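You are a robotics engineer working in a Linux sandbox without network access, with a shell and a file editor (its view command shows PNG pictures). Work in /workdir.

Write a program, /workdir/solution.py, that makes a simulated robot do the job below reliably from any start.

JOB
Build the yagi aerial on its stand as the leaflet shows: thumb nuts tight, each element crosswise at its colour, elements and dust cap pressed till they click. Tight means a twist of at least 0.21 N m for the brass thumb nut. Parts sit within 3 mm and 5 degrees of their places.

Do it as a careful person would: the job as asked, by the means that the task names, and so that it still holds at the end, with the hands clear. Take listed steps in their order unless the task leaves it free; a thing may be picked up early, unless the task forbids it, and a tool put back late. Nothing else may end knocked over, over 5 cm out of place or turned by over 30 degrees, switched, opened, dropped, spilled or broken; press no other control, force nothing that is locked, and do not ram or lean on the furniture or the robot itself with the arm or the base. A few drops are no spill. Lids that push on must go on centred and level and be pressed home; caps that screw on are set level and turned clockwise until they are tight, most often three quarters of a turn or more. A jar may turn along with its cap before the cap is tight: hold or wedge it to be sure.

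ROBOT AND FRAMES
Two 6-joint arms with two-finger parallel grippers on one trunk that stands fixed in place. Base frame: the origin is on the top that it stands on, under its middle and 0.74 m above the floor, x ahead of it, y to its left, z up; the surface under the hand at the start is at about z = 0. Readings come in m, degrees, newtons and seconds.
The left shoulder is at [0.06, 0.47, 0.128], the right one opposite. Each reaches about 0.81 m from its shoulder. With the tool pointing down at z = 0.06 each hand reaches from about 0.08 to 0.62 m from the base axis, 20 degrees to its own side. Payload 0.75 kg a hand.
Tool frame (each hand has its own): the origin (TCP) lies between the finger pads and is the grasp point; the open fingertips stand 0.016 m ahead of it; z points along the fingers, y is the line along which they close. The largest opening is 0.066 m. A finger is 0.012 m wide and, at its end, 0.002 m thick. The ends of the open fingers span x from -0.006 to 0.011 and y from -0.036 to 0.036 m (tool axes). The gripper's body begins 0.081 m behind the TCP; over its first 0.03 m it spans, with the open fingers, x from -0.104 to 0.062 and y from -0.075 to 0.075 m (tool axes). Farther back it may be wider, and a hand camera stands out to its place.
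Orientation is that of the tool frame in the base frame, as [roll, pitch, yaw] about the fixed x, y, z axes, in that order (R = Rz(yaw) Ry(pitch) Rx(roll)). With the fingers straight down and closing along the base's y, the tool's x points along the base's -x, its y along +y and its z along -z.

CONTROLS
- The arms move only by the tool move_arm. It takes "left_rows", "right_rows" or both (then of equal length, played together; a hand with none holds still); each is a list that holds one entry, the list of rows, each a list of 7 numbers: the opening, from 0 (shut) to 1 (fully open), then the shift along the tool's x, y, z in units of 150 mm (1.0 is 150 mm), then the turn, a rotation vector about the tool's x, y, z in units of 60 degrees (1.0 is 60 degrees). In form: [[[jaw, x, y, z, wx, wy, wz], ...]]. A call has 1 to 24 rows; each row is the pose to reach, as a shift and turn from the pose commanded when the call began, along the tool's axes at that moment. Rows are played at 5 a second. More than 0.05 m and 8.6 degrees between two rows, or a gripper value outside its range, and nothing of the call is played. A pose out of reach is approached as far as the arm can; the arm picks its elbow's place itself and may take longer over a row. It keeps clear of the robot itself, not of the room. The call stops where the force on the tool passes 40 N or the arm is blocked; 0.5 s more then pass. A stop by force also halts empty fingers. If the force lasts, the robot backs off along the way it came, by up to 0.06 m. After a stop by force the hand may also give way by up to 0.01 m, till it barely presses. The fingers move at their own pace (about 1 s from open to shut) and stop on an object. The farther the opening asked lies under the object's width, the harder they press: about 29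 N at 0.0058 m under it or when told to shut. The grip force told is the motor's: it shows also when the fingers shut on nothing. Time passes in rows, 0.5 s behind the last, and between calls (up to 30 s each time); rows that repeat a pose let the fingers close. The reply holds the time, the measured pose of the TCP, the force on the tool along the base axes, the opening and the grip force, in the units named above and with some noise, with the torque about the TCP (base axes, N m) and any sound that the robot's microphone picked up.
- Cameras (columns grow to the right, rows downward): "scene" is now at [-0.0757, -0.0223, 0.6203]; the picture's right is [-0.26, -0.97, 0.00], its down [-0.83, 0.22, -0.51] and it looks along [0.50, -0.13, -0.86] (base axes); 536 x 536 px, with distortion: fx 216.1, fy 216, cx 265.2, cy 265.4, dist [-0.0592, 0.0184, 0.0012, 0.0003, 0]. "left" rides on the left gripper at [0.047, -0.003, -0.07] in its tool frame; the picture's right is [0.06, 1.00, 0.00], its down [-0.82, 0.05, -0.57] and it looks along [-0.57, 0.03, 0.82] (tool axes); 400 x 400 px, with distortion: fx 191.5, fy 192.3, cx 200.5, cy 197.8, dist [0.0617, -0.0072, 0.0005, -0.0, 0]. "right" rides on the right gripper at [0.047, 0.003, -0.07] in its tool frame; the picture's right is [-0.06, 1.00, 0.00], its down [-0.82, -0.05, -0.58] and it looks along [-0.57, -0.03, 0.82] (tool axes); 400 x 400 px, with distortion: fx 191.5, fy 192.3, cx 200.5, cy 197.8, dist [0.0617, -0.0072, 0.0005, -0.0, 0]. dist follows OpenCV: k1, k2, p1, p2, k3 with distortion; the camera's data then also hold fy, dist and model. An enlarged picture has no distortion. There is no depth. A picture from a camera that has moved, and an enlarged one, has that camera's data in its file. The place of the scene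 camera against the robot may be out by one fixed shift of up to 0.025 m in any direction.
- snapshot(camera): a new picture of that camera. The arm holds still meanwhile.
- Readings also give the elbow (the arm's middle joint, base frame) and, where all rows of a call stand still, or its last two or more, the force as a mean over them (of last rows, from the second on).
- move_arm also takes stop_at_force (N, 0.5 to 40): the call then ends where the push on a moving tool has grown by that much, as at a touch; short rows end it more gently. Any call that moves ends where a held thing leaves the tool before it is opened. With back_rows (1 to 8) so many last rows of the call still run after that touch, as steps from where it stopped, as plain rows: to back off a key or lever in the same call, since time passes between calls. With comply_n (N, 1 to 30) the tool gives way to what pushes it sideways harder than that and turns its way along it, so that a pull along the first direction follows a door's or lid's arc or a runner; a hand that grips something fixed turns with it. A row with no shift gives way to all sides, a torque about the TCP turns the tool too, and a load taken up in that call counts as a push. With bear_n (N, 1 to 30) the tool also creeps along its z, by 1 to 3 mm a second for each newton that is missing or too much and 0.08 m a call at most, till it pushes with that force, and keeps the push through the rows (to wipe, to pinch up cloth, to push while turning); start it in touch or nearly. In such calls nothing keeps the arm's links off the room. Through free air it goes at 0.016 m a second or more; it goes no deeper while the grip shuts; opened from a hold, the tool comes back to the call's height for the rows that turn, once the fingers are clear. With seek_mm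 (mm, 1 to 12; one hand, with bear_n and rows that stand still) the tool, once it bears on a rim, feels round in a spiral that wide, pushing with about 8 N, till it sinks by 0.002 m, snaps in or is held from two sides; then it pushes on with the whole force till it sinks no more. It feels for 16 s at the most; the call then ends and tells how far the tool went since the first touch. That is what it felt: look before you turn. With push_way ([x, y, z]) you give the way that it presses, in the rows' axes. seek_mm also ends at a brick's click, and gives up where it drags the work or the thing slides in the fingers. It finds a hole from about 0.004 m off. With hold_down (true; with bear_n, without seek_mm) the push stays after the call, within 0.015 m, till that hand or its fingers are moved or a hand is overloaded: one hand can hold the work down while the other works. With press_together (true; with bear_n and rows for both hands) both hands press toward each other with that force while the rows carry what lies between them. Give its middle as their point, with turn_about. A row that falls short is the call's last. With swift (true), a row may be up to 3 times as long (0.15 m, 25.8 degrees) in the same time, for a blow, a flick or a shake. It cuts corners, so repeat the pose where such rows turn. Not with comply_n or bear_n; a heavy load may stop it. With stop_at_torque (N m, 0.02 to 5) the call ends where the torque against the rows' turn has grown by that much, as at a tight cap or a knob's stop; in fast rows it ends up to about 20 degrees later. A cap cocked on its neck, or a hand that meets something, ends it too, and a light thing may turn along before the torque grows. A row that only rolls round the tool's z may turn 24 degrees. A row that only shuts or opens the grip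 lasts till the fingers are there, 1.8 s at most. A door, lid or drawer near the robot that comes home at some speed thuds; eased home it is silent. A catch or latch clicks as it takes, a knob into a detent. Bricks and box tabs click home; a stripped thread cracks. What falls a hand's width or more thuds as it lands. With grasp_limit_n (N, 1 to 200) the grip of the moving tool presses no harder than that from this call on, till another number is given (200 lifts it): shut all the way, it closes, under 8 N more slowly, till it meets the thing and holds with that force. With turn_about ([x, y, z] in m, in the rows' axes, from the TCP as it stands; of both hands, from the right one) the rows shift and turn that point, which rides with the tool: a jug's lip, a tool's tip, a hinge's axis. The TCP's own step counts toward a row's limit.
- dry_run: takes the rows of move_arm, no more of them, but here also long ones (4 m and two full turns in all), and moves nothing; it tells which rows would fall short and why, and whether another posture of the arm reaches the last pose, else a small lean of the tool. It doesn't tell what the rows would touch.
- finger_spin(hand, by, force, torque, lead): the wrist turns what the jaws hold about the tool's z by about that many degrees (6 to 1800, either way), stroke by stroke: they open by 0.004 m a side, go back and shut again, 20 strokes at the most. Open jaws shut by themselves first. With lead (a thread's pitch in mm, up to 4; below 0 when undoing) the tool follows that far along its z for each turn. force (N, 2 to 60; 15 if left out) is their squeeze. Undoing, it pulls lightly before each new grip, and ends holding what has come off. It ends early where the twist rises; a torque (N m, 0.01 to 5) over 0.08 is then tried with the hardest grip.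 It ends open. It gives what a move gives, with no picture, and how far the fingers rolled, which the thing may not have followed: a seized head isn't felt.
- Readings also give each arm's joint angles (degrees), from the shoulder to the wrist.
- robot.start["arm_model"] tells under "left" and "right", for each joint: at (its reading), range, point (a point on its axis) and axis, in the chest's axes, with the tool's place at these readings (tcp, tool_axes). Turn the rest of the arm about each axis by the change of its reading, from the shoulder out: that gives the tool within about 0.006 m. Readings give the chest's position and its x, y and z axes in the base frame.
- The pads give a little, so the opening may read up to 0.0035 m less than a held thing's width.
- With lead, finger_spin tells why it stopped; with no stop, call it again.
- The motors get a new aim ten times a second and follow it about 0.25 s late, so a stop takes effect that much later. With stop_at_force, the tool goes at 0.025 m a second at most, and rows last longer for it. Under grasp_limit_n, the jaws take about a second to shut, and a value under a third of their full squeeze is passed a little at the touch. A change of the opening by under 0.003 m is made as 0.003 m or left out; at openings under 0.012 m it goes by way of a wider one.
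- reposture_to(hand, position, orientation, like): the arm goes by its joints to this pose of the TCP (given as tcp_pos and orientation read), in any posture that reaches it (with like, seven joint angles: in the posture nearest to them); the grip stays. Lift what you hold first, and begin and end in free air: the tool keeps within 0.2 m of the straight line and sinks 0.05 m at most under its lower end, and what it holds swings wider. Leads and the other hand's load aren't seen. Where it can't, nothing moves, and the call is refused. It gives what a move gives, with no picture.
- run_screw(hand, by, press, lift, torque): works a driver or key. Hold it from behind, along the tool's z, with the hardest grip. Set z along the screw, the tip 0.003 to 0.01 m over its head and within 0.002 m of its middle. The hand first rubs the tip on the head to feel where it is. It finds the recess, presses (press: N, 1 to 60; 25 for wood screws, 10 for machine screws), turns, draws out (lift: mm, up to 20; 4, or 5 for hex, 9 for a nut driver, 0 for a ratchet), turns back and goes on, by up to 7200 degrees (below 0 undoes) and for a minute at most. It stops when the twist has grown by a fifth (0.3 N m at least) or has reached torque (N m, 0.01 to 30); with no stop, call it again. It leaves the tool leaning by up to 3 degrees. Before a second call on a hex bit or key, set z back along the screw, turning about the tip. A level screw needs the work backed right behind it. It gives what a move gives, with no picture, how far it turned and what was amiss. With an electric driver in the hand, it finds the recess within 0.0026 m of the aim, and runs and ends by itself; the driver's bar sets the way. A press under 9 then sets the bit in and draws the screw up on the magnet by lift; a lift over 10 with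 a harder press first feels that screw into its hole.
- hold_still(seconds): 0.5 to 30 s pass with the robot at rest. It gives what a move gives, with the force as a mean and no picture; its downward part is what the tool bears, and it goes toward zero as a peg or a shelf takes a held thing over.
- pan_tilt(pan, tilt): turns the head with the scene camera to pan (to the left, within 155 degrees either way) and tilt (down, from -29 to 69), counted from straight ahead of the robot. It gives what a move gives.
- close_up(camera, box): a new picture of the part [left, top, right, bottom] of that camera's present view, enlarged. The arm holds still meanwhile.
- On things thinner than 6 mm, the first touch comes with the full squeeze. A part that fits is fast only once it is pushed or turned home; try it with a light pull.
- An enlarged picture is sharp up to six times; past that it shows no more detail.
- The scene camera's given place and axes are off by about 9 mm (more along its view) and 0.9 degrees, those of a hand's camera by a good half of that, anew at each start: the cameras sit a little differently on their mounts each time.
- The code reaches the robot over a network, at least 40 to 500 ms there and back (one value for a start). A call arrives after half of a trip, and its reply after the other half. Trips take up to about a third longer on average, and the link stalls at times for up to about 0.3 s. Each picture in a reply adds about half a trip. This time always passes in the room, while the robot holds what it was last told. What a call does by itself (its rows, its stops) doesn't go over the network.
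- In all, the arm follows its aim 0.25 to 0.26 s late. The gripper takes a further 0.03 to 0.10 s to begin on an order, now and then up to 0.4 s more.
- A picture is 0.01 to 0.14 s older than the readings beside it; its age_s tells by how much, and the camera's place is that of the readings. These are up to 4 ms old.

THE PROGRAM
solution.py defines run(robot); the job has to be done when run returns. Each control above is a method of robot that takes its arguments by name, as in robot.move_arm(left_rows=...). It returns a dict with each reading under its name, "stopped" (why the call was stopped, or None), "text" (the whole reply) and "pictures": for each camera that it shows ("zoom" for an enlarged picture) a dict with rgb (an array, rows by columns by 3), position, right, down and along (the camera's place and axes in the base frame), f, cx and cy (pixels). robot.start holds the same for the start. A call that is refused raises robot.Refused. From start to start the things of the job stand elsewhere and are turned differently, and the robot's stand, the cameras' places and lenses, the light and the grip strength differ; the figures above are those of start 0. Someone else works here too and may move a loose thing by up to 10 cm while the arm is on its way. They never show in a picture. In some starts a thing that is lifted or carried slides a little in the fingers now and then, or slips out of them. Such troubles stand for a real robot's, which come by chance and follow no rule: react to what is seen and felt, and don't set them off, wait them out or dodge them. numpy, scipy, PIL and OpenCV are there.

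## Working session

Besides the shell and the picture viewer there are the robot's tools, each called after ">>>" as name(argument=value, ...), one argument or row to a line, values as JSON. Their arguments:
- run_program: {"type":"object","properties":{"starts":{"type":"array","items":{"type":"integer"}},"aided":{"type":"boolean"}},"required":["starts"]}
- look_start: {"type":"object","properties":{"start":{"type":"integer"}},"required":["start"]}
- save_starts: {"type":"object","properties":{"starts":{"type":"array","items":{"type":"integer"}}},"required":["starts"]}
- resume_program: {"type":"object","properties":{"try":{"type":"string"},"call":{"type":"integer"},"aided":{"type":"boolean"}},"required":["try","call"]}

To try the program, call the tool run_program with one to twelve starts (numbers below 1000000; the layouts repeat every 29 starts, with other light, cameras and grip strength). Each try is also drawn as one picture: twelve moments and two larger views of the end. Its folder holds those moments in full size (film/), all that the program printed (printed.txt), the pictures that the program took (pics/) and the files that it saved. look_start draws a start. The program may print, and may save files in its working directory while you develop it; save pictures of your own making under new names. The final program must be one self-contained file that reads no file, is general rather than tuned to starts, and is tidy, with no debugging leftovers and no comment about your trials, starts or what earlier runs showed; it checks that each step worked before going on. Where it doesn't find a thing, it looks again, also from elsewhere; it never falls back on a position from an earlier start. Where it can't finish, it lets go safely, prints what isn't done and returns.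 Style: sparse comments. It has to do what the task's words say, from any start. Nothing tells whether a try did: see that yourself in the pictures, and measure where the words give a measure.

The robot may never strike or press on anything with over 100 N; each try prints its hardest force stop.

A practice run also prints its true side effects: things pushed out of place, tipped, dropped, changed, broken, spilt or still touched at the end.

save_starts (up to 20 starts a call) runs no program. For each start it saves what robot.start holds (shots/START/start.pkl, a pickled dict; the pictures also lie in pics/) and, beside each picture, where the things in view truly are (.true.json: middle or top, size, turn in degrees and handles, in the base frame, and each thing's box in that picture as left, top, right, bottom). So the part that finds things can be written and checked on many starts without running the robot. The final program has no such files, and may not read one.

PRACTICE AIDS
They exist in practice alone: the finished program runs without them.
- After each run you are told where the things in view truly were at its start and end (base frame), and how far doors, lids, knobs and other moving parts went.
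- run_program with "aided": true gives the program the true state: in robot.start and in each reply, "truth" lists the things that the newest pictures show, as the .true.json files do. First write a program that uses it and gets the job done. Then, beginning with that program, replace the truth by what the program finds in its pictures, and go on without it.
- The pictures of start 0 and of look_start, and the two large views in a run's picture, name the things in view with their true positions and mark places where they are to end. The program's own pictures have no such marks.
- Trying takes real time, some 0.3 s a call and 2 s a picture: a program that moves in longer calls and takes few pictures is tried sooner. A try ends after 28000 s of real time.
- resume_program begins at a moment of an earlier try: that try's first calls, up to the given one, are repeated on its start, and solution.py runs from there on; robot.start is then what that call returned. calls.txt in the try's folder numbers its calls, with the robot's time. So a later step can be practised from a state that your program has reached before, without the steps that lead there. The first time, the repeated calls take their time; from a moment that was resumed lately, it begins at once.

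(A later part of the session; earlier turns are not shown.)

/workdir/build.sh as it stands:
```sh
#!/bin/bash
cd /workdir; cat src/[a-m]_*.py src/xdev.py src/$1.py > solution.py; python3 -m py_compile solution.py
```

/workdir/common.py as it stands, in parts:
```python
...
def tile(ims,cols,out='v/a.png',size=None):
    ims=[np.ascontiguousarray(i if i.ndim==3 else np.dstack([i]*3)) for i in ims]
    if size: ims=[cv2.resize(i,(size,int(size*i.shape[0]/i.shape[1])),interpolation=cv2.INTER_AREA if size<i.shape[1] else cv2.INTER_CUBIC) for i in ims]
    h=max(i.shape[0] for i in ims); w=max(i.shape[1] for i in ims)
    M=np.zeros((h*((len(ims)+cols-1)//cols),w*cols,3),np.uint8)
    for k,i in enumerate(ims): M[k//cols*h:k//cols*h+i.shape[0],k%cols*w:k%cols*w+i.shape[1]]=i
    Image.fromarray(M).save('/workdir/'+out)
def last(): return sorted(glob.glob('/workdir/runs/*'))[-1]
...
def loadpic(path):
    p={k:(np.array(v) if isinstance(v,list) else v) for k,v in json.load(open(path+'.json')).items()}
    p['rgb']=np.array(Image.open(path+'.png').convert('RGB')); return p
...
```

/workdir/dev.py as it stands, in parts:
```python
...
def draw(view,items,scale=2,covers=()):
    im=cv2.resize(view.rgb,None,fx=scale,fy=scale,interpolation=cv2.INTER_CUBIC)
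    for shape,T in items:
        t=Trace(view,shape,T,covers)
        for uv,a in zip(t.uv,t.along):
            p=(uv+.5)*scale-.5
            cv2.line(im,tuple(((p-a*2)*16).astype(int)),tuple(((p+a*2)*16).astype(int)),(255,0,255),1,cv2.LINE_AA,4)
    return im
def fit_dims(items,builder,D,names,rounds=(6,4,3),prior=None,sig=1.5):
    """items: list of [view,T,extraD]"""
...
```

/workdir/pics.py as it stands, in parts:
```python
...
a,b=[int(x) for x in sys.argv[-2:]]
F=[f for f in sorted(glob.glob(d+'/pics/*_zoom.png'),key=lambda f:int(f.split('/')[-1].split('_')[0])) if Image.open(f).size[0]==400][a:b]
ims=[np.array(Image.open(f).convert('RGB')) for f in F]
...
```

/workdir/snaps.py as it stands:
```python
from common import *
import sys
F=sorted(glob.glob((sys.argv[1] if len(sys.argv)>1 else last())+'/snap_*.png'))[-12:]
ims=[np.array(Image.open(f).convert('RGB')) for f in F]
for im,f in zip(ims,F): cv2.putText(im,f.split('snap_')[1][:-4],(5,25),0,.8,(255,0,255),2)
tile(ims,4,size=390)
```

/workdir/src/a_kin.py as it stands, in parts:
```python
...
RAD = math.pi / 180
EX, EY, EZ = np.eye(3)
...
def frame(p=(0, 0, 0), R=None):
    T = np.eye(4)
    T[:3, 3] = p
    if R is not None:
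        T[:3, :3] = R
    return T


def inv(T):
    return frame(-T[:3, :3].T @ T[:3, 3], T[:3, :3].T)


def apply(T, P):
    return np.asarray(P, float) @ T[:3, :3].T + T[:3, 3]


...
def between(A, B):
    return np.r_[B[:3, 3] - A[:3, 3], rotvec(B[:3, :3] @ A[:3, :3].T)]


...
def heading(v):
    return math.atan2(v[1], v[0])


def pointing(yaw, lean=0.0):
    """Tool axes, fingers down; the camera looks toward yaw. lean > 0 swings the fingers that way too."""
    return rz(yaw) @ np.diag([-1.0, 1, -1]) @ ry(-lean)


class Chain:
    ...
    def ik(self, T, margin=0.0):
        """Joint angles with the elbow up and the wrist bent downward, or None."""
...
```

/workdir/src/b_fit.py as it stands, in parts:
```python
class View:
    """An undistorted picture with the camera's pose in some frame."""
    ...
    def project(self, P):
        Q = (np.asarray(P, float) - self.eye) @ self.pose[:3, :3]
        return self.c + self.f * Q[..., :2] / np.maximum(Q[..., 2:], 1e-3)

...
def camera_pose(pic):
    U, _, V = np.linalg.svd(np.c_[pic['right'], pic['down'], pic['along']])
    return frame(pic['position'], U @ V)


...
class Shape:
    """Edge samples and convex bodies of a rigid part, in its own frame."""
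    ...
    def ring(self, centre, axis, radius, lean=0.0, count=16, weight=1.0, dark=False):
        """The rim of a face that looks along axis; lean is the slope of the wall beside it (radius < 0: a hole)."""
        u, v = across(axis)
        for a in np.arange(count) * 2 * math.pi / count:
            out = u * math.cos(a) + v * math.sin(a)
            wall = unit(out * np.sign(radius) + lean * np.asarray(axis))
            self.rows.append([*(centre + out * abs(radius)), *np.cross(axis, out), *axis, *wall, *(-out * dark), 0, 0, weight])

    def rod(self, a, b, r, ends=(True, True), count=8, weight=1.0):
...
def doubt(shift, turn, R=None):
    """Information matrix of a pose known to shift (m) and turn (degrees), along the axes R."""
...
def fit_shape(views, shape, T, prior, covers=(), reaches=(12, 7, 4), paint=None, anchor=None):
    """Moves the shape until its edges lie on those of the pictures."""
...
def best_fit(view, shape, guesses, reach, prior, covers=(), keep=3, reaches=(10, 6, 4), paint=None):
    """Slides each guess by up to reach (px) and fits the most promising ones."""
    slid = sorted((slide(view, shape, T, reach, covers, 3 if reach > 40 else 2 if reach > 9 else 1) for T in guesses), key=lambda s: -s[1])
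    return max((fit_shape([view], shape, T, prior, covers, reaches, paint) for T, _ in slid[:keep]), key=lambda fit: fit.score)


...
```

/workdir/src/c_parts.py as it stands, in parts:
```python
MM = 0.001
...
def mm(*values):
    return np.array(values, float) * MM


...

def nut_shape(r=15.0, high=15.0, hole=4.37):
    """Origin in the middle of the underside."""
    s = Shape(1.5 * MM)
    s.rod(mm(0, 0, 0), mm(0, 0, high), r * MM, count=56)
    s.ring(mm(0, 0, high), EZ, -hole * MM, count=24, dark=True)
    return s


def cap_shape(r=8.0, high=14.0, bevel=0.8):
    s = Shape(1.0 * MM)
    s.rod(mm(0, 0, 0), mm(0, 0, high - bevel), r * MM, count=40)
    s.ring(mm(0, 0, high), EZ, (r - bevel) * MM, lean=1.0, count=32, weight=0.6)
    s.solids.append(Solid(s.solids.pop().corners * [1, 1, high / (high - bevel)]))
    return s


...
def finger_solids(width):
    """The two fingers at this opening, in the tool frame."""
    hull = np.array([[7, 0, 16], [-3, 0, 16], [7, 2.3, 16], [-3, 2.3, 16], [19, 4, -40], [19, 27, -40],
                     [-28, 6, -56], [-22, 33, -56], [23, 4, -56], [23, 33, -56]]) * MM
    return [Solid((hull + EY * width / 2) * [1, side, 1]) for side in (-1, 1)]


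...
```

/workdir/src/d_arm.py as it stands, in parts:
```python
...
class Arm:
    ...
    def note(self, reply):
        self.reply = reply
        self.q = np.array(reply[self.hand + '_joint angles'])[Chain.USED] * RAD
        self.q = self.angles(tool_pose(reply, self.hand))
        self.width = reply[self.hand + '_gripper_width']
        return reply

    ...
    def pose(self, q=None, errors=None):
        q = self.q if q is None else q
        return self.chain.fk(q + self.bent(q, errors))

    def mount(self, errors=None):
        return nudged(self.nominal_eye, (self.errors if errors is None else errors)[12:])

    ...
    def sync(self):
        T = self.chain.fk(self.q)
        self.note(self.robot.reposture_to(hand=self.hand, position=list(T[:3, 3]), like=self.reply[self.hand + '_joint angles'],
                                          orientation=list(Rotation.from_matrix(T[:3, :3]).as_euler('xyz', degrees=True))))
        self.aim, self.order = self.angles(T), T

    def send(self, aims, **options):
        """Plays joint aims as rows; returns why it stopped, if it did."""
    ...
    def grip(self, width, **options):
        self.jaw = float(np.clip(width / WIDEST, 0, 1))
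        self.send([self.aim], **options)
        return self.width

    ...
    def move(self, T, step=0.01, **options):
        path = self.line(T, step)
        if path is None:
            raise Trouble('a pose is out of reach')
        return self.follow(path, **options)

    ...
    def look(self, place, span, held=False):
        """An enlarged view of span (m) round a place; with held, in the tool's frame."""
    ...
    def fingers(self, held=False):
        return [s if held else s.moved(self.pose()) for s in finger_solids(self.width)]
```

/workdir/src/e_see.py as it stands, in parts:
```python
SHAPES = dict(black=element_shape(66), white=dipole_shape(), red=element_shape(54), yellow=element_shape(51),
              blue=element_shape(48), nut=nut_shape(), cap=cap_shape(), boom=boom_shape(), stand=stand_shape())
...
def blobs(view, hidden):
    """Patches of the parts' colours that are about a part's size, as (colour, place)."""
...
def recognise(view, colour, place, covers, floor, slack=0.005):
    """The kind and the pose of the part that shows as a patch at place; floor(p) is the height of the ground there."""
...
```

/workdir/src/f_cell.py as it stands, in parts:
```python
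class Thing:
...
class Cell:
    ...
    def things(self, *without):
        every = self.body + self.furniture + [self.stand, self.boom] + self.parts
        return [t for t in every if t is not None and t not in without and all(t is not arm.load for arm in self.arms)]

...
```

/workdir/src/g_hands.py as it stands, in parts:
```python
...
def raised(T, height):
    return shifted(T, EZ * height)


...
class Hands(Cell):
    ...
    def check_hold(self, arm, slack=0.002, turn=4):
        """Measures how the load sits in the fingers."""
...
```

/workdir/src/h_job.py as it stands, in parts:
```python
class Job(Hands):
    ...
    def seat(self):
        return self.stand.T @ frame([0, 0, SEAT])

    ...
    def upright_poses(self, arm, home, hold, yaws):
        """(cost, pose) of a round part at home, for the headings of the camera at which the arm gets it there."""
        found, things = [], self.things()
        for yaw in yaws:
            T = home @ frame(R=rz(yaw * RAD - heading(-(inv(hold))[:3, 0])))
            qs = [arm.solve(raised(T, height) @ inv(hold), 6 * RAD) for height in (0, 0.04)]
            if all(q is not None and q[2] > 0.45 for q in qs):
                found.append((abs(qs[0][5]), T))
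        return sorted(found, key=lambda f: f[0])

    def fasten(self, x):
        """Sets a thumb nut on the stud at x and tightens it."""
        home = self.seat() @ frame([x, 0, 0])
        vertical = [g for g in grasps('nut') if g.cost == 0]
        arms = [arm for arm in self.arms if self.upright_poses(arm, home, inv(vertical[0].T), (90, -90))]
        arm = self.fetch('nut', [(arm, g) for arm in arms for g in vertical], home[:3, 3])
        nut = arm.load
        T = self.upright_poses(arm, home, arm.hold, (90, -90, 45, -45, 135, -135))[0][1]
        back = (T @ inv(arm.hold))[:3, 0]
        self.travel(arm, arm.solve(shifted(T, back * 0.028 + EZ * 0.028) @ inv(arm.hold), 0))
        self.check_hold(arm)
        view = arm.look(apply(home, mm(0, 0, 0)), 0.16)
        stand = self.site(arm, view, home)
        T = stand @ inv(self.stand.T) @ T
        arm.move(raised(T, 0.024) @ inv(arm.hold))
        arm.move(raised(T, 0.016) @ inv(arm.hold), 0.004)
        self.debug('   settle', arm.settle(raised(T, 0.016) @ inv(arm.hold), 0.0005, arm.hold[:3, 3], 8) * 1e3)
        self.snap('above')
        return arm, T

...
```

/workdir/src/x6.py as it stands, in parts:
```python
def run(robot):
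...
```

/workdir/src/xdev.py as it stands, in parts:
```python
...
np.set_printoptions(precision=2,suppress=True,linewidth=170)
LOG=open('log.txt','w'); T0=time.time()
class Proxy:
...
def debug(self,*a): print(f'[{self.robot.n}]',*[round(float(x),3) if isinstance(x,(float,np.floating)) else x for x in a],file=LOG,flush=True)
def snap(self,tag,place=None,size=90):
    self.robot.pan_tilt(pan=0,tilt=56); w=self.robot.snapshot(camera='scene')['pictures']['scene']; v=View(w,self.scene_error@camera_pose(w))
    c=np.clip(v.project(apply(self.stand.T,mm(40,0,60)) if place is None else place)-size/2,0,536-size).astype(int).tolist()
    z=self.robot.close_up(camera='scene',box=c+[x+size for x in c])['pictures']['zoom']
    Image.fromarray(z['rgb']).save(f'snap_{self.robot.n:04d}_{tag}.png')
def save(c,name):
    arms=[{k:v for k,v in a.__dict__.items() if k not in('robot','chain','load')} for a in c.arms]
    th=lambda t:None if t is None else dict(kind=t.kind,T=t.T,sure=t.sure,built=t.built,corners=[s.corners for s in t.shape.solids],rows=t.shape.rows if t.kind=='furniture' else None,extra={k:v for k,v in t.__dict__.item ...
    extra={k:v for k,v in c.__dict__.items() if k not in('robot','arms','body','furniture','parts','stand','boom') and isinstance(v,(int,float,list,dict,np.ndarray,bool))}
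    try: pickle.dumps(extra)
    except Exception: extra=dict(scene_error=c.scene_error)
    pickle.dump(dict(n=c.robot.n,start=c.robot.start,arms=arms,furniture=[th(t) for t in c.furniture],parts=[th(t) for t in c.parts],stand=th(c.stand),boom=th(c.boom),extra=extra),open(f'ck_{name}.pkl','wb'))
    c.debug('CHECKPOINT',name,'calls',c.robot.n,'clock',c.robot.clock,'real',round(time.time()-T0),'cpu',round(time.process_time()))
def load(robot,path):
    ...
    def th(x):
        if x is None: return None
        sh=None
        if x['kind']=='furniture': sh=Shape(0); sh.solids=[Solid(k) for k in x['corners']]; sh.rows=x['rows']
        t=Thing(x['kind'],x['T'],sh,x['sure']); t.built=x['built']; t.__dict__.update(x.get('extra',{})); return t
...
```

View /workdir/v/a.png

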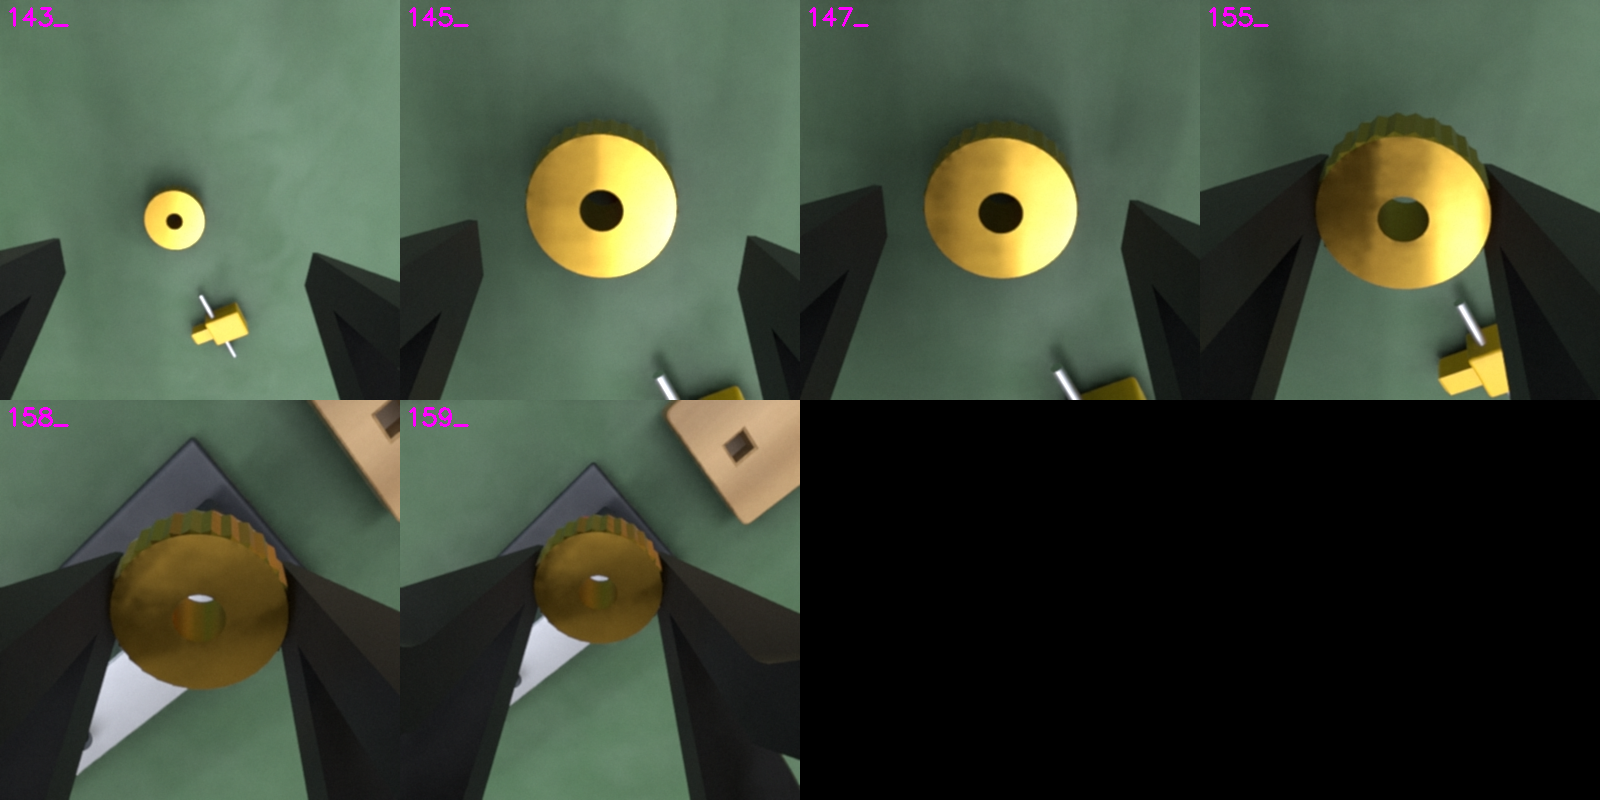

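```bash
cd /workdir && cat >> dev.py <<'E'
class Rb: pass
def ckpt(path):
    exec(open('/workdir/src/xdev.py').read().replace("open('log.txt','w')","__import__('sys').stdout"),globals())
    r=Rb(); return load(r,path)
def handview(c,arm,path,held=False):
    p=loadpic(path); q=arm.chain.ik(camera_pose(p)@inv(arm.nominal_eye))
    return View(p,arm.mount() if held else arm.pose(q)@arm.mount()),q
E
cat > t.py <<'E'
from dev import *
c=ckpt('runs/019_start1/ck_nutabove.pkl'); arm=c.arms[0]
ims=[];fits=[]
for n in (143,145,147):
    v,q=handview(c,arm,f'runs/019_start1/pics/{n}_zoom')
    f=fit_shape([v],SHAPES['nut'],frame(mm(506,361.6,-2)),doubt(.01,.2),reaches=(10,6,4,3))
    print(n,f.score,f.T[:3,3]*1e3,v.eye*1e3); fits.append((f,v))
    if n==147: ims.append(draw(v,[(SHAPES['nut'],f.T)],4)[400:1200,400:1200])
for s in (0.96,.97,.98,.99,1): print(s,[ (v.eye+s*(apply(f.T,mm(0,0,15))-v.eye))*1e3 for f,v in fits])
T=inv(arm.pose())@c.parts[0].T
for n in (155,158):
    v,q=handview(c,arm,f'runs/019_start1/pics/{n}_zoom',True)
    f=fit_shape([v],SHAPES['nut'],arm.hold,doubt(.01,8),finger_solids(.0286),reaches=(10,6,4,3))
    print(n,f.score,f.T[:3,3]*1e3,f.T[:3,2])
    ims.append(draw(v,[(SHAPES['nut'],f.T)],4)[400:1200,400:1200])
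tile(ims,3,size=600)
E
python3 t.py
```

```text
143 0.7057766198805606 [506.77 361.72  -2.19] [496.25 295.63 188.72]
145 0.6838319482620806 [506.12 361.69  -2.17] [503.71 316.53 124.61]
147 0.6852358554203732 [505.94 361.81  -2.07] [504.34 315.84 110.36]
0.96 [array([506.35, 359.08,  19.85]), array([506.02, 359.89,  17.3 ]), array([505.88, 359.97,  16.83])]
0.97 [array([506.45, 359.74,  18.09]), array([506.05, 360.34,  16.18]), array([505.89, 360.43,  15.85])]
0.98 [array([506.56, 360.4 ,  16.33]), array([506.07, 360.79,  15.07]), array([505.91, 360.89,  14.88])]
0.99 [array([506.66, 361.06,  14.57]), array([506.1 , 361.24,  13.95]), array([505.92, 361.35,  13.9 ])]
1 [array([506.77, 361.73,  12.81]), array([506.12, 361.69,  12.83]), array([505.94, 361.81,  12.93])]
155 0.6343054286990807 [-0.51  0.31 19.95] [ 0.08  0.   -1.  ]
158 0.43422632287176144 [-0.52  0.31 20.36] [ 0.07  0.   -1.  ]
```

View /workdir/v/a.png

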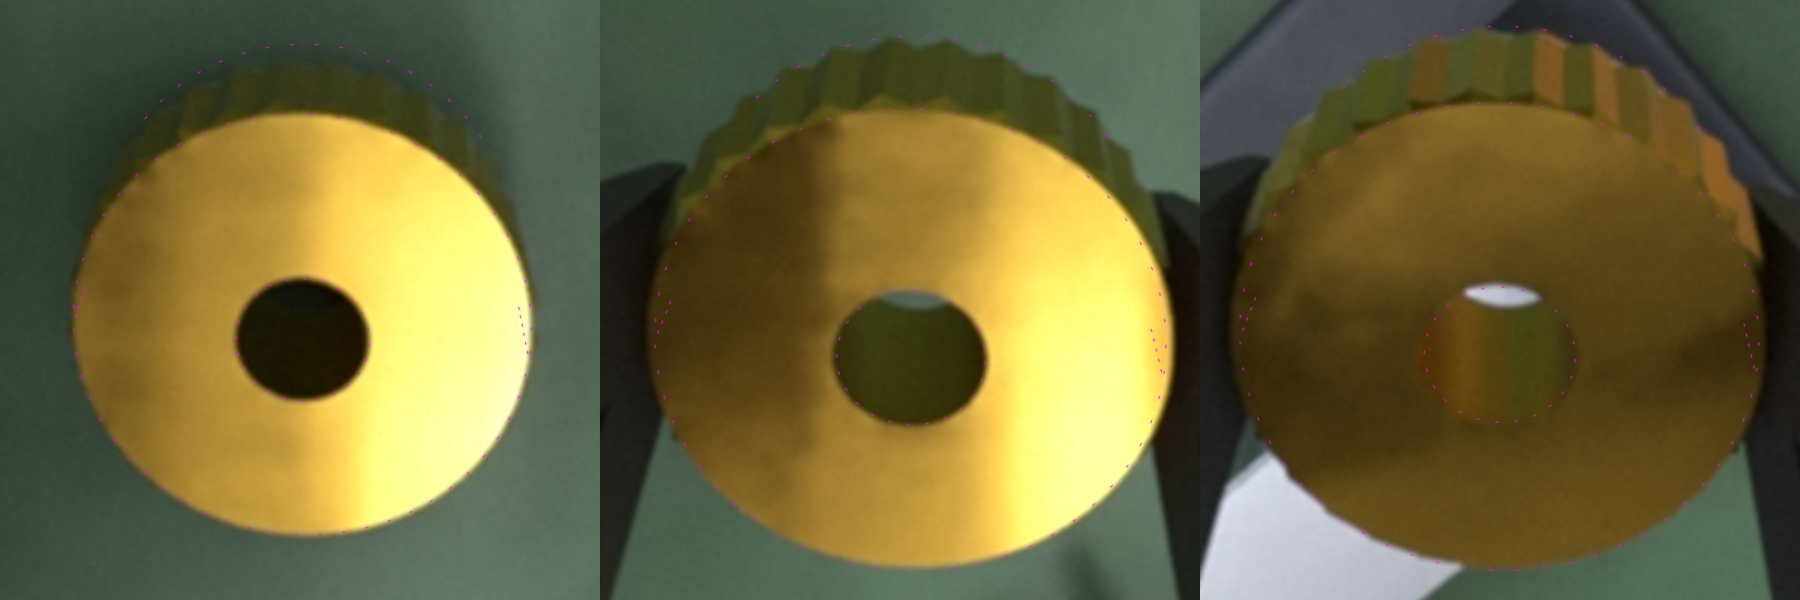

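```bash
cd /workdir && cat > t.py <<'E'
from dev import *
ims=[]
for s in (0,8,13,16,22,28):
    o=pickle.load(open(glob.glob(f'runs/012_start{s}/out.pkl')[0],'rb'))
    if s==0: print(type(o), o.keys() if isinstance(o,dict) else [type(x) for x in o][:5])
    break
for k,v in o.items(): print(k,type(v),len(v), type(v[0]) if isinstance(v,list) else '')
print([ (x[0] if isinstance(x[0],str) else type(x[0])) for x in o[list(o)[-1]]])
E
python3 t.py; cat src/x4.py src/x3.py | head -60
```

```text
<class 'list'> [<class 'dict'>, <class 'dict'>, <class 'dict'>, <class 'dict'>, <class 'dict'>]
import pickle,time
np.set_printoptions(precision=2,suppress=True,linewidth=170)
LOG=open('log.txt','w')
def debug(self,*a): print(*[round(float(x),3) if isinstance(x,(float,np.floating)) else x for x in a],file=LOG,flush=True)
Cell.debug=debug
def run(robot):
    c=Cell(robot); t0=time.time()
    for a in c.arms:
        a.sync(); T=a.pose(); a.move(shifted(T,[0,0,max(0.01,.27-T[2,3])]),.04)
    c.find_fixtures()
    c.debug('parts',[(t.kind,np.round(t.middle*1e3).astype(int).tolist()) for t in c.parts],time.time()-t0)
    c.calibrate()
    c.debug('parts',[(t.kind,np.round(t.middle*1e3).astype(int).tolist()) for t in c.parts],time.time()-t0)
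    for a in c.arms: c.park(a)
import pickle
def run(robot):
    A={h:Arm(robot,h) for h in('left','right')}; out=[]; things={}
    def note(r):
        tr=r.get('truth') or []
        if isinstance(tr,dict): tr=tr.get('things',[])
        for t in tr: things[(t['name'],tuple(t.get('centre',t.get('top',()))))]=t
        return r
    def strip(r): return {k:v for k,v in r.items() if k not in('text','pictures')}
    note(robot.start)
    park={'left':frame([.14,.72,.3],pointing(72*RAD)),'right':frame([.14,-.72,.3],pointing(-72*RAD))}
    for h,a in A.items():
        a.sync(); T=a.pose(); a.follow([a.solve(shifted(T,[0,0,max(0,.27-T[2,3])])),a.solve(park[h])])
    for pan in (0,28,-28):
        r=robot.pan_tilt(pan=pan,tilt=56)
        s=note(robot.snapshot(camera='scene'))['pictures']['scene']; v=View(s,camera_pose(s))
        for P in {28:[(.2,.55),(.48,.5)],0:[(.3,.2),(.3,-.2),(.55,0),(.15,0)],-28:[(.2,-.55),(.48,-.5)]}[pan]:
            uv=v.project(np.array([*P,0])); size=s['f']*.8; b=np.clip(uv-size/2,0,536-size)
            z=note(robot.close_up(camera='scene',box=[int(v) for v in (*b,*(b+size))]))
            out.append(dict(name='scene',s=s,z=z['pictures']['zoom'],r=strip(r)))
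    for name,n in (('white',4),('orange',2),('brass',2),('black',1)):
        t=[t for t in things.values() if t['name'].startswith(name)]
        if not t: continue
        P=np.array(t[0]['centre']); h='left' if P[1]>0 else 'right'; a=A[h]; k=0
        for yaw in (0,90,180,270,45,135,225,315):
            T=frame([0,0,0],pointing(yaw*RAD)); T[:3,3]=P-apply(T@a.mount(),np.array([0,-.28,1])*.19)
            q=a.solve(T)
            if q is None or not .14<T[0,3]<.46 or k>=n: continue
            up=a.solve(shifted(a.pose(),[0,0,max(0,.2-a.pose()[2,3])])); up2=a.solve(shifted(T,[0,0,.1]))
            if up is None or up2 is None: continue
            a.follow([up,up2,q]); k+=1
            s=robot.snapshot(camera=h)['pictures'][h]
            z=robot.close_up(camera=h,box=[140,85,260,205])
            out.append(dict(name=name,h=h,s=s,z=z['pictures']['zoom'],r=strip(a.reply),t=t[0]))
        up=a.solve(shifted(a.pose(),[0,0,max(0,.2-a.pose()[2,3])]))
        a.follow([x for x in (up,a.solve(park[h])) if x is not None])
    pickle.dump(out,open('out.pkl','wb')); pickle.dump(things,open('things.pkl','wb'))Traceback (most recent call last):
  File "/workdir/t.py", line 7, in <module>
    for k,v in o.items(): print(k,type(v),len(v), type(v[0]) if isinstance(v,list) else '')
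               ^^^^^^^
AttributeError: 'list' object has no attribute 'items'
```

```bash
cd /workdir && cat > t.py <<'E'
from dev import *
ims=[]
for s in (0,8,13,16,22,28):
    o=pickle.load(open(f'runs/012_start{s}/out.pkl','rb')); th=pickle.load(open(f'runs/012_start{s}/things.pkl','rb'))
    V=[View(x['z'],camera_pose(x['z'])) for x in o if x['name']=='scene']
    for t in th.values():
        if t['name'].startswith(('brass','orange')):
            P=np.array(t['centre']); v=min(V,key=lambda v:abs(v.project(P)-268).max()); u,w=v.project(P).astype(int)
            if 30<u<506 and 30<w<506: ims.append(cv2.resize(v.rgb[w-28:w+28,u-28:u+28],(224,224),interpolation=cv2.INTER_CUBIC))
    for x in o:
        if x['name']=='orange' and len(ims)<40: ims.append(cv2.resize(x['z']['rgb'][100:300,100:300],(224,224)))
tile(ims[:28],7)
E
python3 t.py
```

```text
(no output)
```

View /workdir/v/a.png

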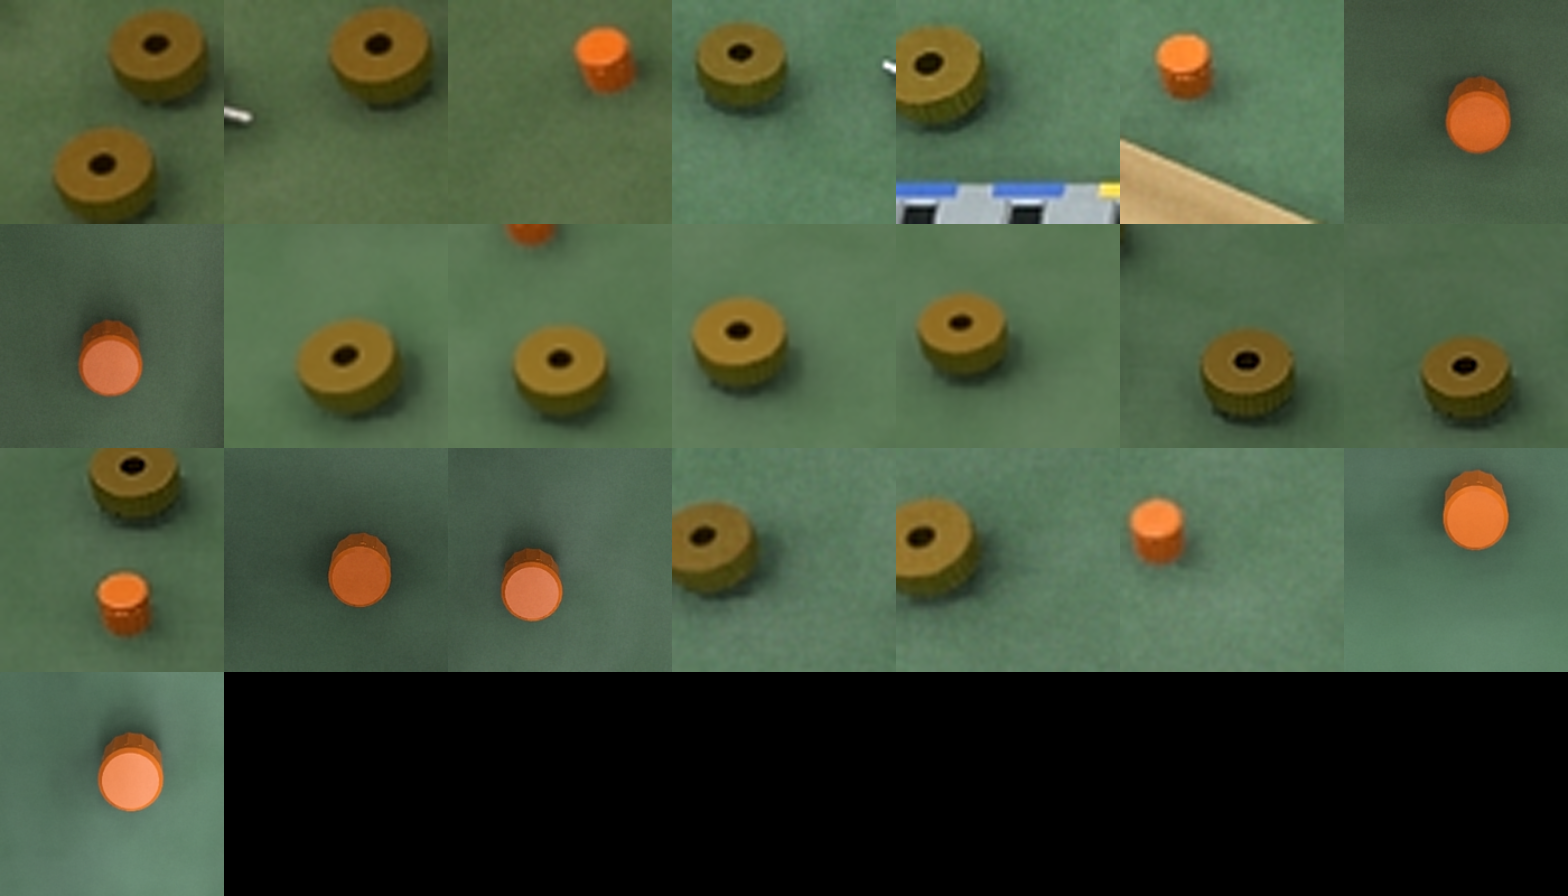

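```bash
cd /workdir && python3 - <<'E'
s=open('src/c_parts.py').read()
a=s.index('def nut_shape'); b=s.index('def cap_shape')
s=s[:a]+'''def nut_shape(r=15.0, high=15.0, hole=4.37, low=5.0, knurl=15.0, collar=9.0):
    """Origin in the middle of the underside."""
    s = Shape(1.5 * MM)
    s.rod(mm(0, 0, low), mm(0, 0, high), r * MM, (False, True), count=56)
    s.ring(mm(0, 0, low), -EZ, knurl * MM, count=56, weight=0.3)
    s.ring(mm(0, 0, high), EZ, -hole * MM, count=24, dark=True)
    s.rod(mm(0, 0, 0), mm(0, 0, low), collar * MM, (True, False), count=24, weight=0.3)
    return s


'''+s[b:]
open('src/c_parts.py','w').write(s)
E
cat > t.py <<'E'
from dev import *
items=[];caps=[]
for s in (0,8,13,16,22,28):
    o=pickle.load(open(f'runs/012_start{s}/out.pkl','rb'))
    for x in o:
        if x['name'] in('brass','orange'):
            v=View(x['z'],camera_pose(x['z'])); col='yellow' if x['name']=='brass' else 'orange'
            B=[p for c,p in blobs(v,[]) if c==col]
            if not B: continue
            p=min(B,key=lambda p:np.linalg.norm(p-x['t']['centre'])); k,f=recognise(v,col,p,[],lambda p:0)
            print(s,k,round(f.score,2),f.T[:3,3]*1e3)
            if k=='nut': items.append([v,f.T,{}])
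            if k=='cap': caps.append([v,f.T,{}])
c=ckpt('runs/019_start1/ck_nutabove.pkl'); arm=c.arms[0]
its=[[handview(c,arm,f'runs/019_start1/pics/{n}_zoom')[0],frame(mm(506,361.6,-2)),{}] for n in (143,145,147)]
its+=[[handview(c,arm,f'runs/019_start1/pics/{n}_zoom',True)[0],frame(mm(1.2,0,18.5),np.diag([1.,-1,-1])),{}] for n in (155,)]
D=fit_dims(its,nut_shape,{},['low','hole'],prior=doubt(.03,.3))
for i in its: print(i[1][:3,3]*1e3,i[1][:3,2])
tile([draw(i[0],[(nut_shape(**D),i[1])],4)[400:1200,400:1200] for i in its],4,size=400)
E
python3 t.py
```

```text
0 nut 0.87 [478.39 198.07  -7.91]
8 cap 0.82 [364.52 410.11   4.83]
8 cap 0.83 [364.48 409.72   4.12]
8 nut 0.87 [478.92 380.36   1.21]
13 nut 0.87 [461.45 314.11  -1.22]
13 nut 0.72 [462.45 313.69  -0.7 ]
16 nut 0.86 [397.39 427.72  -7.27]
16 nut 0.84 [396.57 426.11  -5.81]
22 cap 0.8 [418.55 448.39   0.81]
22 cap 0.81 [419.37 449.83   0.28]
22 nut 0.87 [436.63 386.9   -3.45]
22 nut 0.86 [435.31 389.25  -3.67]
28 cap 0.81 [378.99 365.41   2.7 ]
28 cap 0.86 [389.69 360.6    3.07]
{'low': (5.47, 0.26), 'hole': (4.35, 0.03)}
[506.78 362.16  -2.88] [ 0.01 -0.01  1.  ]
[506.01 361.22  -1.64] [0.01 0.02 1.  ]
[505.92 361.28  -1.5 ] [0.   0.02 1.  ]
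[ 2.4   0.38 17.26] [-0.01 -0.   -1.  ]
```

View /workdir/v/a.png

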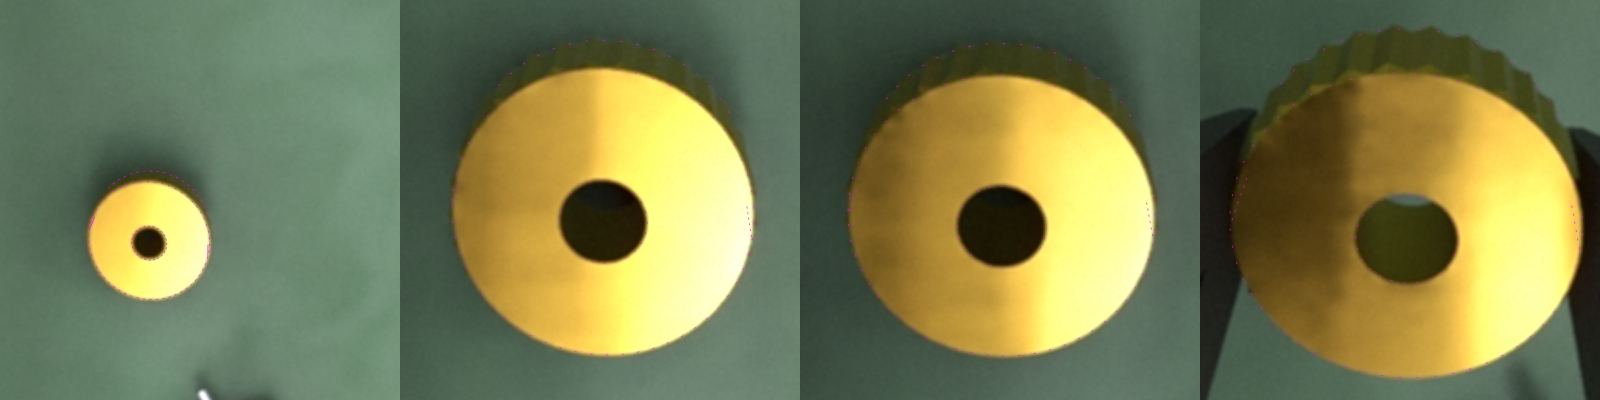

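```bash
cd /workdir && sed -i 's/hole=4.37, low=5.0/hole=4.35, low=5.4/' src/c_parts.py && python3 - <<'E'
s=open('src/h_job.py').read()
s=s.replace("found.append((abs(qs[0][5]), T))","found.append((qs[0][5] * arm.chain.side, T))")
s=s.replace("(90, -90, 45, -45, 135, -135))[0][1]","range(0, 360, 30))[0][1]")
open('src/h_job.py','w').write(s)
open('src/x6.py','w').write('''def run(robot):
    c=load(Proxy(robot),'/workdir/runs/017_start1/ck_boom.pkl')
    c.lost=[]
    arm,T=c.fasten(0.0)
    save(c,'nutabove')
    S=[1e3,1e3,1e3,57,57,57]
    def say(*a): c.debug(*a,between(T,arm.pose()@arm.hold)*S,arm.reply[arm.hand+'_wrist_force'],arm.reply[arm.hand+'_torque'],arm.q[5]/RAD)
    say('start',arm.hold[:3,3]*1e3)
    stop=arm.move(raised(T,0.009)@inv(arm.hold),0.002); say('down',stop)
    c.snap('down')
    for k in range(3):
        rows=[[0,0,0,0,0,0,(j+1)*15/60] for j in range(6)]
        r=arm.note(c.robot.move_arm(**{arm.hand+'_rows':[rows]},bear_n=4,turn_about=arm.hold[:3,3].tolist())); say('turn',r['stopped'],r['text'].split('\\n')[-1])
    c.snap('turned')
    c.check_hold(arm)
    for k in range(3):
        r=arm.note(c.robot.finger_spin(hand=arm.hand,by=1800,force=15,torque=0.35,lead=1.25))
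        say(r['text'].split('\\n')[-4:],r['stopped'],r['clock'])
        c.snap('spin')
        arm.look(T[:3,3]+EZ*.01,.1)
''')
E
./build.sh x6
```

```text
(no output)
```

>>> resume_program(
  try="017_start1",
  call=117,
  aided=true,
)

```text
start 1: the program ran to its end; ended at 443 s after 50 calls; force stops 0; side effects: yagi boom is still touched; picture: runs/020_start1/film.png
truly, at the start (base frame, m): aerial boom middle [0.378, 0.154, 0.01], turned -93.0 degrees; brass thumb nut middle [0.59, 0.279, 0.008], turned -62.0 degrees; brass thumb nut middle [0.498, 0.361, 0.008], turned -172.0 degrees; black reflector middle [0.158, 0.598, 0.006], turned -76.0 degrees; white dipole middle [0.162, 0.323, 0.008], turned -70.0 degrees; red director middle [0.208, 0.415, 0.006], turned 176.0 degrees; red director middle [0.234, 0.693, 0.006], turned 52.0 degrees; red director middle [0.32, -0.168, 0.009], turned 89.0 degrees; yellow director middle [0.47, 0.429, 0.006], turned 30.0 degrees; yellow director middle [0.166, 0.137, 0.006], turned -71.0 degrees; yellow director middle [0.366, -0.38, 0.006], turned 125.0 degrees; yellow director middle [0.208, -0.182, 0.006], turned -28.0 degrees; blue director middle [0.371, 0.616, 0.006], turned -164.0 degrees; blue director middle [0.395, -0.193, 0.006], turned 93.0 degrees; blue director middle [0.195, -0.432, 0.006], turned 70.0 degrees; blue director middle [0.401, -0.291, 0.006], turned 29.0 degrees
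truly, at the end (base frame, m): aerial boom middle [0.289, 0.099, 0.05], turned -90.0 degrees; brass thumb nut middle [0.59, 0.279, 0.008], turned -62.0 degrees; brass thumb nut middle [0.29, 0.328, 0.072], turned 120.0 degrees; black reflector middle [0.158, 0.598, 0.006], turned -76.0 degrees; white dipole middle [0.162, 0.323, 0.008], turned -70.0 degrees; red director middle [0.208, 0.415, 0.006], turned 176.0 degrees; red director middle [0.234, 0.693, 0.006], turned 52.0 degrees; red director middle [0.32, -0.168, 0.009], turned 89.0 degrees; yellow director middle [0.166, 0.137, 0.006], turned -71.0 degrees; yellow director middle [0.366, -0.38, 0.006], turned 125.0 degrees; yellow director middle [0.208, -0.182, 0.006], turned -28.0 degrees; blue director middle [0.371, 0.616, 0.006], turned -164.0 degrees; blue director middle [0.395, -0.193, 0.006], turned 93.0 degrees; blue director middle [0.195, -0.432, 0.006], turned 70.0 degrees; blue director middle [0.401, -0.291, 0.006], turned 29.0 degrees; orange dust cap middle [0.461, 0.603, 0.007], turned 154.0 degrees
```

```bash
cd /workdir && cut -c1-500 $(ls -d runs/* | tail -1)/log.txt; python3 snaps.py
```

```text
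[119] fetch nut [506.77 361.56   8.41] cost 0.042
[121] pick nut left score 0.808 shift [-0.64 -0.01 -0.08 -0.16 -0.11 -0.1 ] low -1.953
[123] pick nut left score 0.809 shift [-0.17 -0.03  0.17  0.03 -0.18 -0.13] low -1.775
[125]    at [-0.22 -0.65 -0.4  -0.16  0.17  0.04] None
[126]    width 28.6 30.0
[128]    hold nut 0.823 [ 0.48  0.95 -0.83  0.31  0.07  0.05]
[130]    hold nut 0.824 [ 0.08 -0.11 -0.11  0.36  0.26  0.01]
[131]    site 0.56 [-1.35 -0.09 -0.29] [0.02 0.28 0.16]
[138]    settle 0.284
[141] CHECKPOINT nutabove calls 141 clock 192.7 real 25 cpu 1
[141] start [-0.16  0.2  17.27] [-0.06 -0.2  16.4  -0.   -0.15 -0.08] [1.0, 0.7, 3.1] [-0.15, -0.14, 0.03] 151.102
[142] down None [-0.1   1.17  8.55  0.13 -0.02  0.05] [2.1, 0.7, 2.0] [0.1, 0.07, -0.01] 151.049
[146] turn None head pan, tilt: [0.0, 55.9] [  2.86   0.76   7.82  -1.2   -0.95 -88.69] [4.2, -1.6, 5.2] [0.38, 0.18, -0.02] 61.754
[147] turn None head pan, tilt: [0.0, 55.9] [   2.35   -1.71    7.6    -2.17   -1.45 -178.27] [4.2, -4.0, 9.9] [0.01, -0.2, 0.0] -28.242
[148] turn None head pan, tilt: [0.0, 55.9] [-0.21 -1.45  7.11  1.26  0.54 90.05] [0.2, -1.7, 18.8] [-0.07, -0.2, 0.05] -118.553
[152]    hold nut 0.85 [ 0.01  0.02 -0.18 -0.19  1.09  0.01]
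[153] ['chest axes: [[1.0, 0.0, 0.0], [0.0, 1.0, 0.0], [0.0, 0.0, 1.0]]', 'head pan, tilt: [0.0, 55.9]', 'fingers rolled: 281.0', 'strokes: 6'] None 326.1 [ -2.24  -2.85   2.3    3.02  -1.7  122.07] [5.1, -1.2, 2.3] [0.18, 0.15, -0.03] -84.646
[158] ['head pan, tilt: [0.0, 55.9]', 'fingers rolled: 250.0', 'strokes: 5', 'stopped: the twist at the wrist rose to the torque asked for'] the twist at the wrist rose to the torque asked for 418.4 [  2.08   0.03  -6.15   2.32  -1.85 101.39] [-2.2, 2.2, -1.9] [-0.07, -0.21, 0.03] -105.884
[163] ['head pan, tilt: [0.0, 55.9]', 'fingers rolled: 7.0', 'strokes: 1', 'stopped: the grip shut on nothing'] the grip shut on nothing 440.1 [ 3.08 -0.1  -5.73  2.03 -1.76 95.64] [1.4, 0.9, 1.8] [0.04, -0.01, 0.07] -111.806
```

```bash
cd /workdir && python3 - <<'E'
from common import *
d=last()
F=sorted(glob.glob(d+'/snap_*.png'))
G=[f for f in sorted(glob.glob(d+'/pics/*_zoom.png')) if Image.open(f).size[0]==400][-6:]
ims=[np.array(Image.open(f).convert('RGB')) for f in F+G]
for im,f in zip(ims,F+G): cv2.putText(im,f.split('/')[-1][:-4],(5,25),0,.8,(255,0,255),2)
tile(ims,4,size=390)
E
cat runs/020_start1/printed.txt | head -20
```

```text
(no output)
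```

View /workdir/v/a.png

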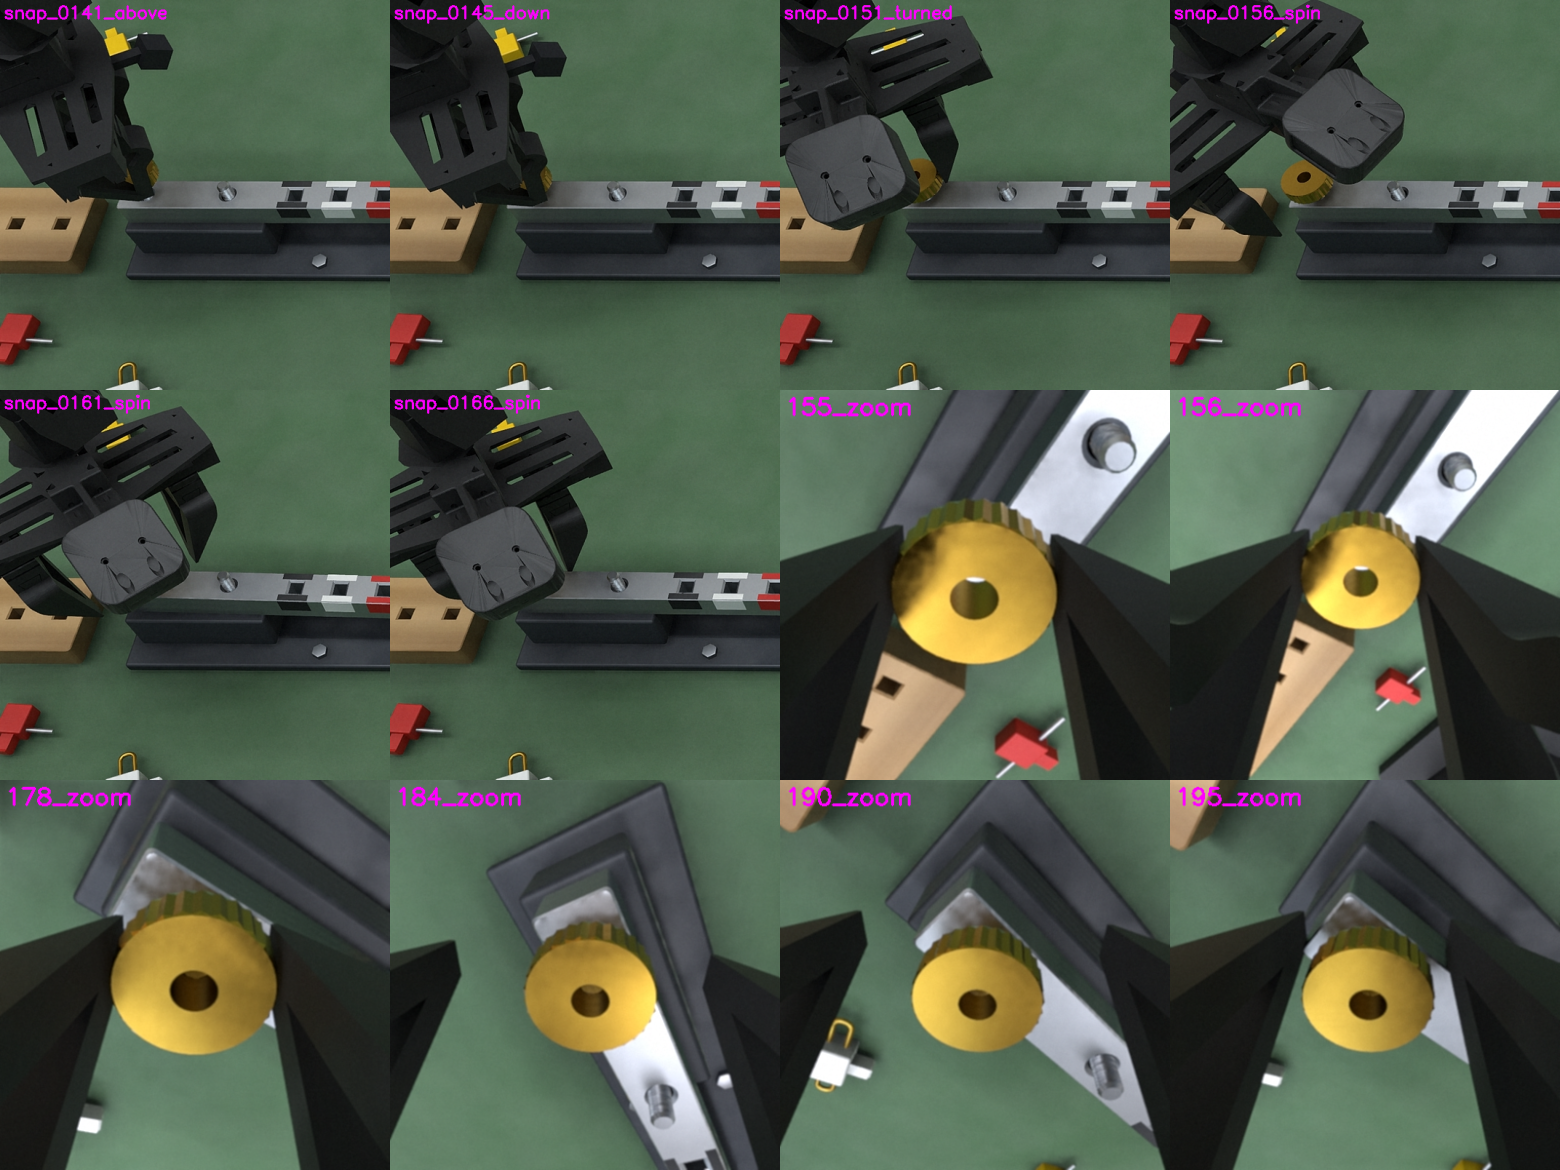

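```bash
cd /workdir && cat > src/x7.py <<'E'
def run(robot):
    now=robot.start
    c=load(Proxy(robot),'/workdir/runs/020_start1/ck_nutabove.pkl')
    arm=c.arms[0]; arm.note(now); arm.sync(); arm.jaw=1.0
    nut=Thing('nut',c.seat()@frame([0,0,.006]))
    T=frame(nut.T[:3,3]+EZ*.035,pointing(0)); T=frame(T[:3,3],pointing(heading(arm.pose()[:3,0])))
    arm.move(raised(arm.pose(),.015)); arm.move(T)
    q=arm.q.copy(); out=[]
    for a in (-160,-100,-40,20,80,140):
        aim=arm.aim.copy(); aim[5]=a*RAD; arm.send([aim])
        for w in (.066,.04):
            arm.grip(w)
            v=arm.look(nut.middle,.1)
            f=best_fit(v,nut.shape,[nut.T],30,doubt(.01,1.5),arm.fingers())
            out.append((arm.q.copy(),arm.width,v.rgb,v.f,v.c,v.pose,f.T))
        c.debug(a,arm.q/RAD,f.score,apply(f.T,mm(0,0,15))*1e3,apply(inv(arm.pose())@f.T,mm(0,0,15))*1e3)
    pickle.dump(out,open('out.pkl','wb'))
E
./build.sh x7
```

```text
(no output)
```

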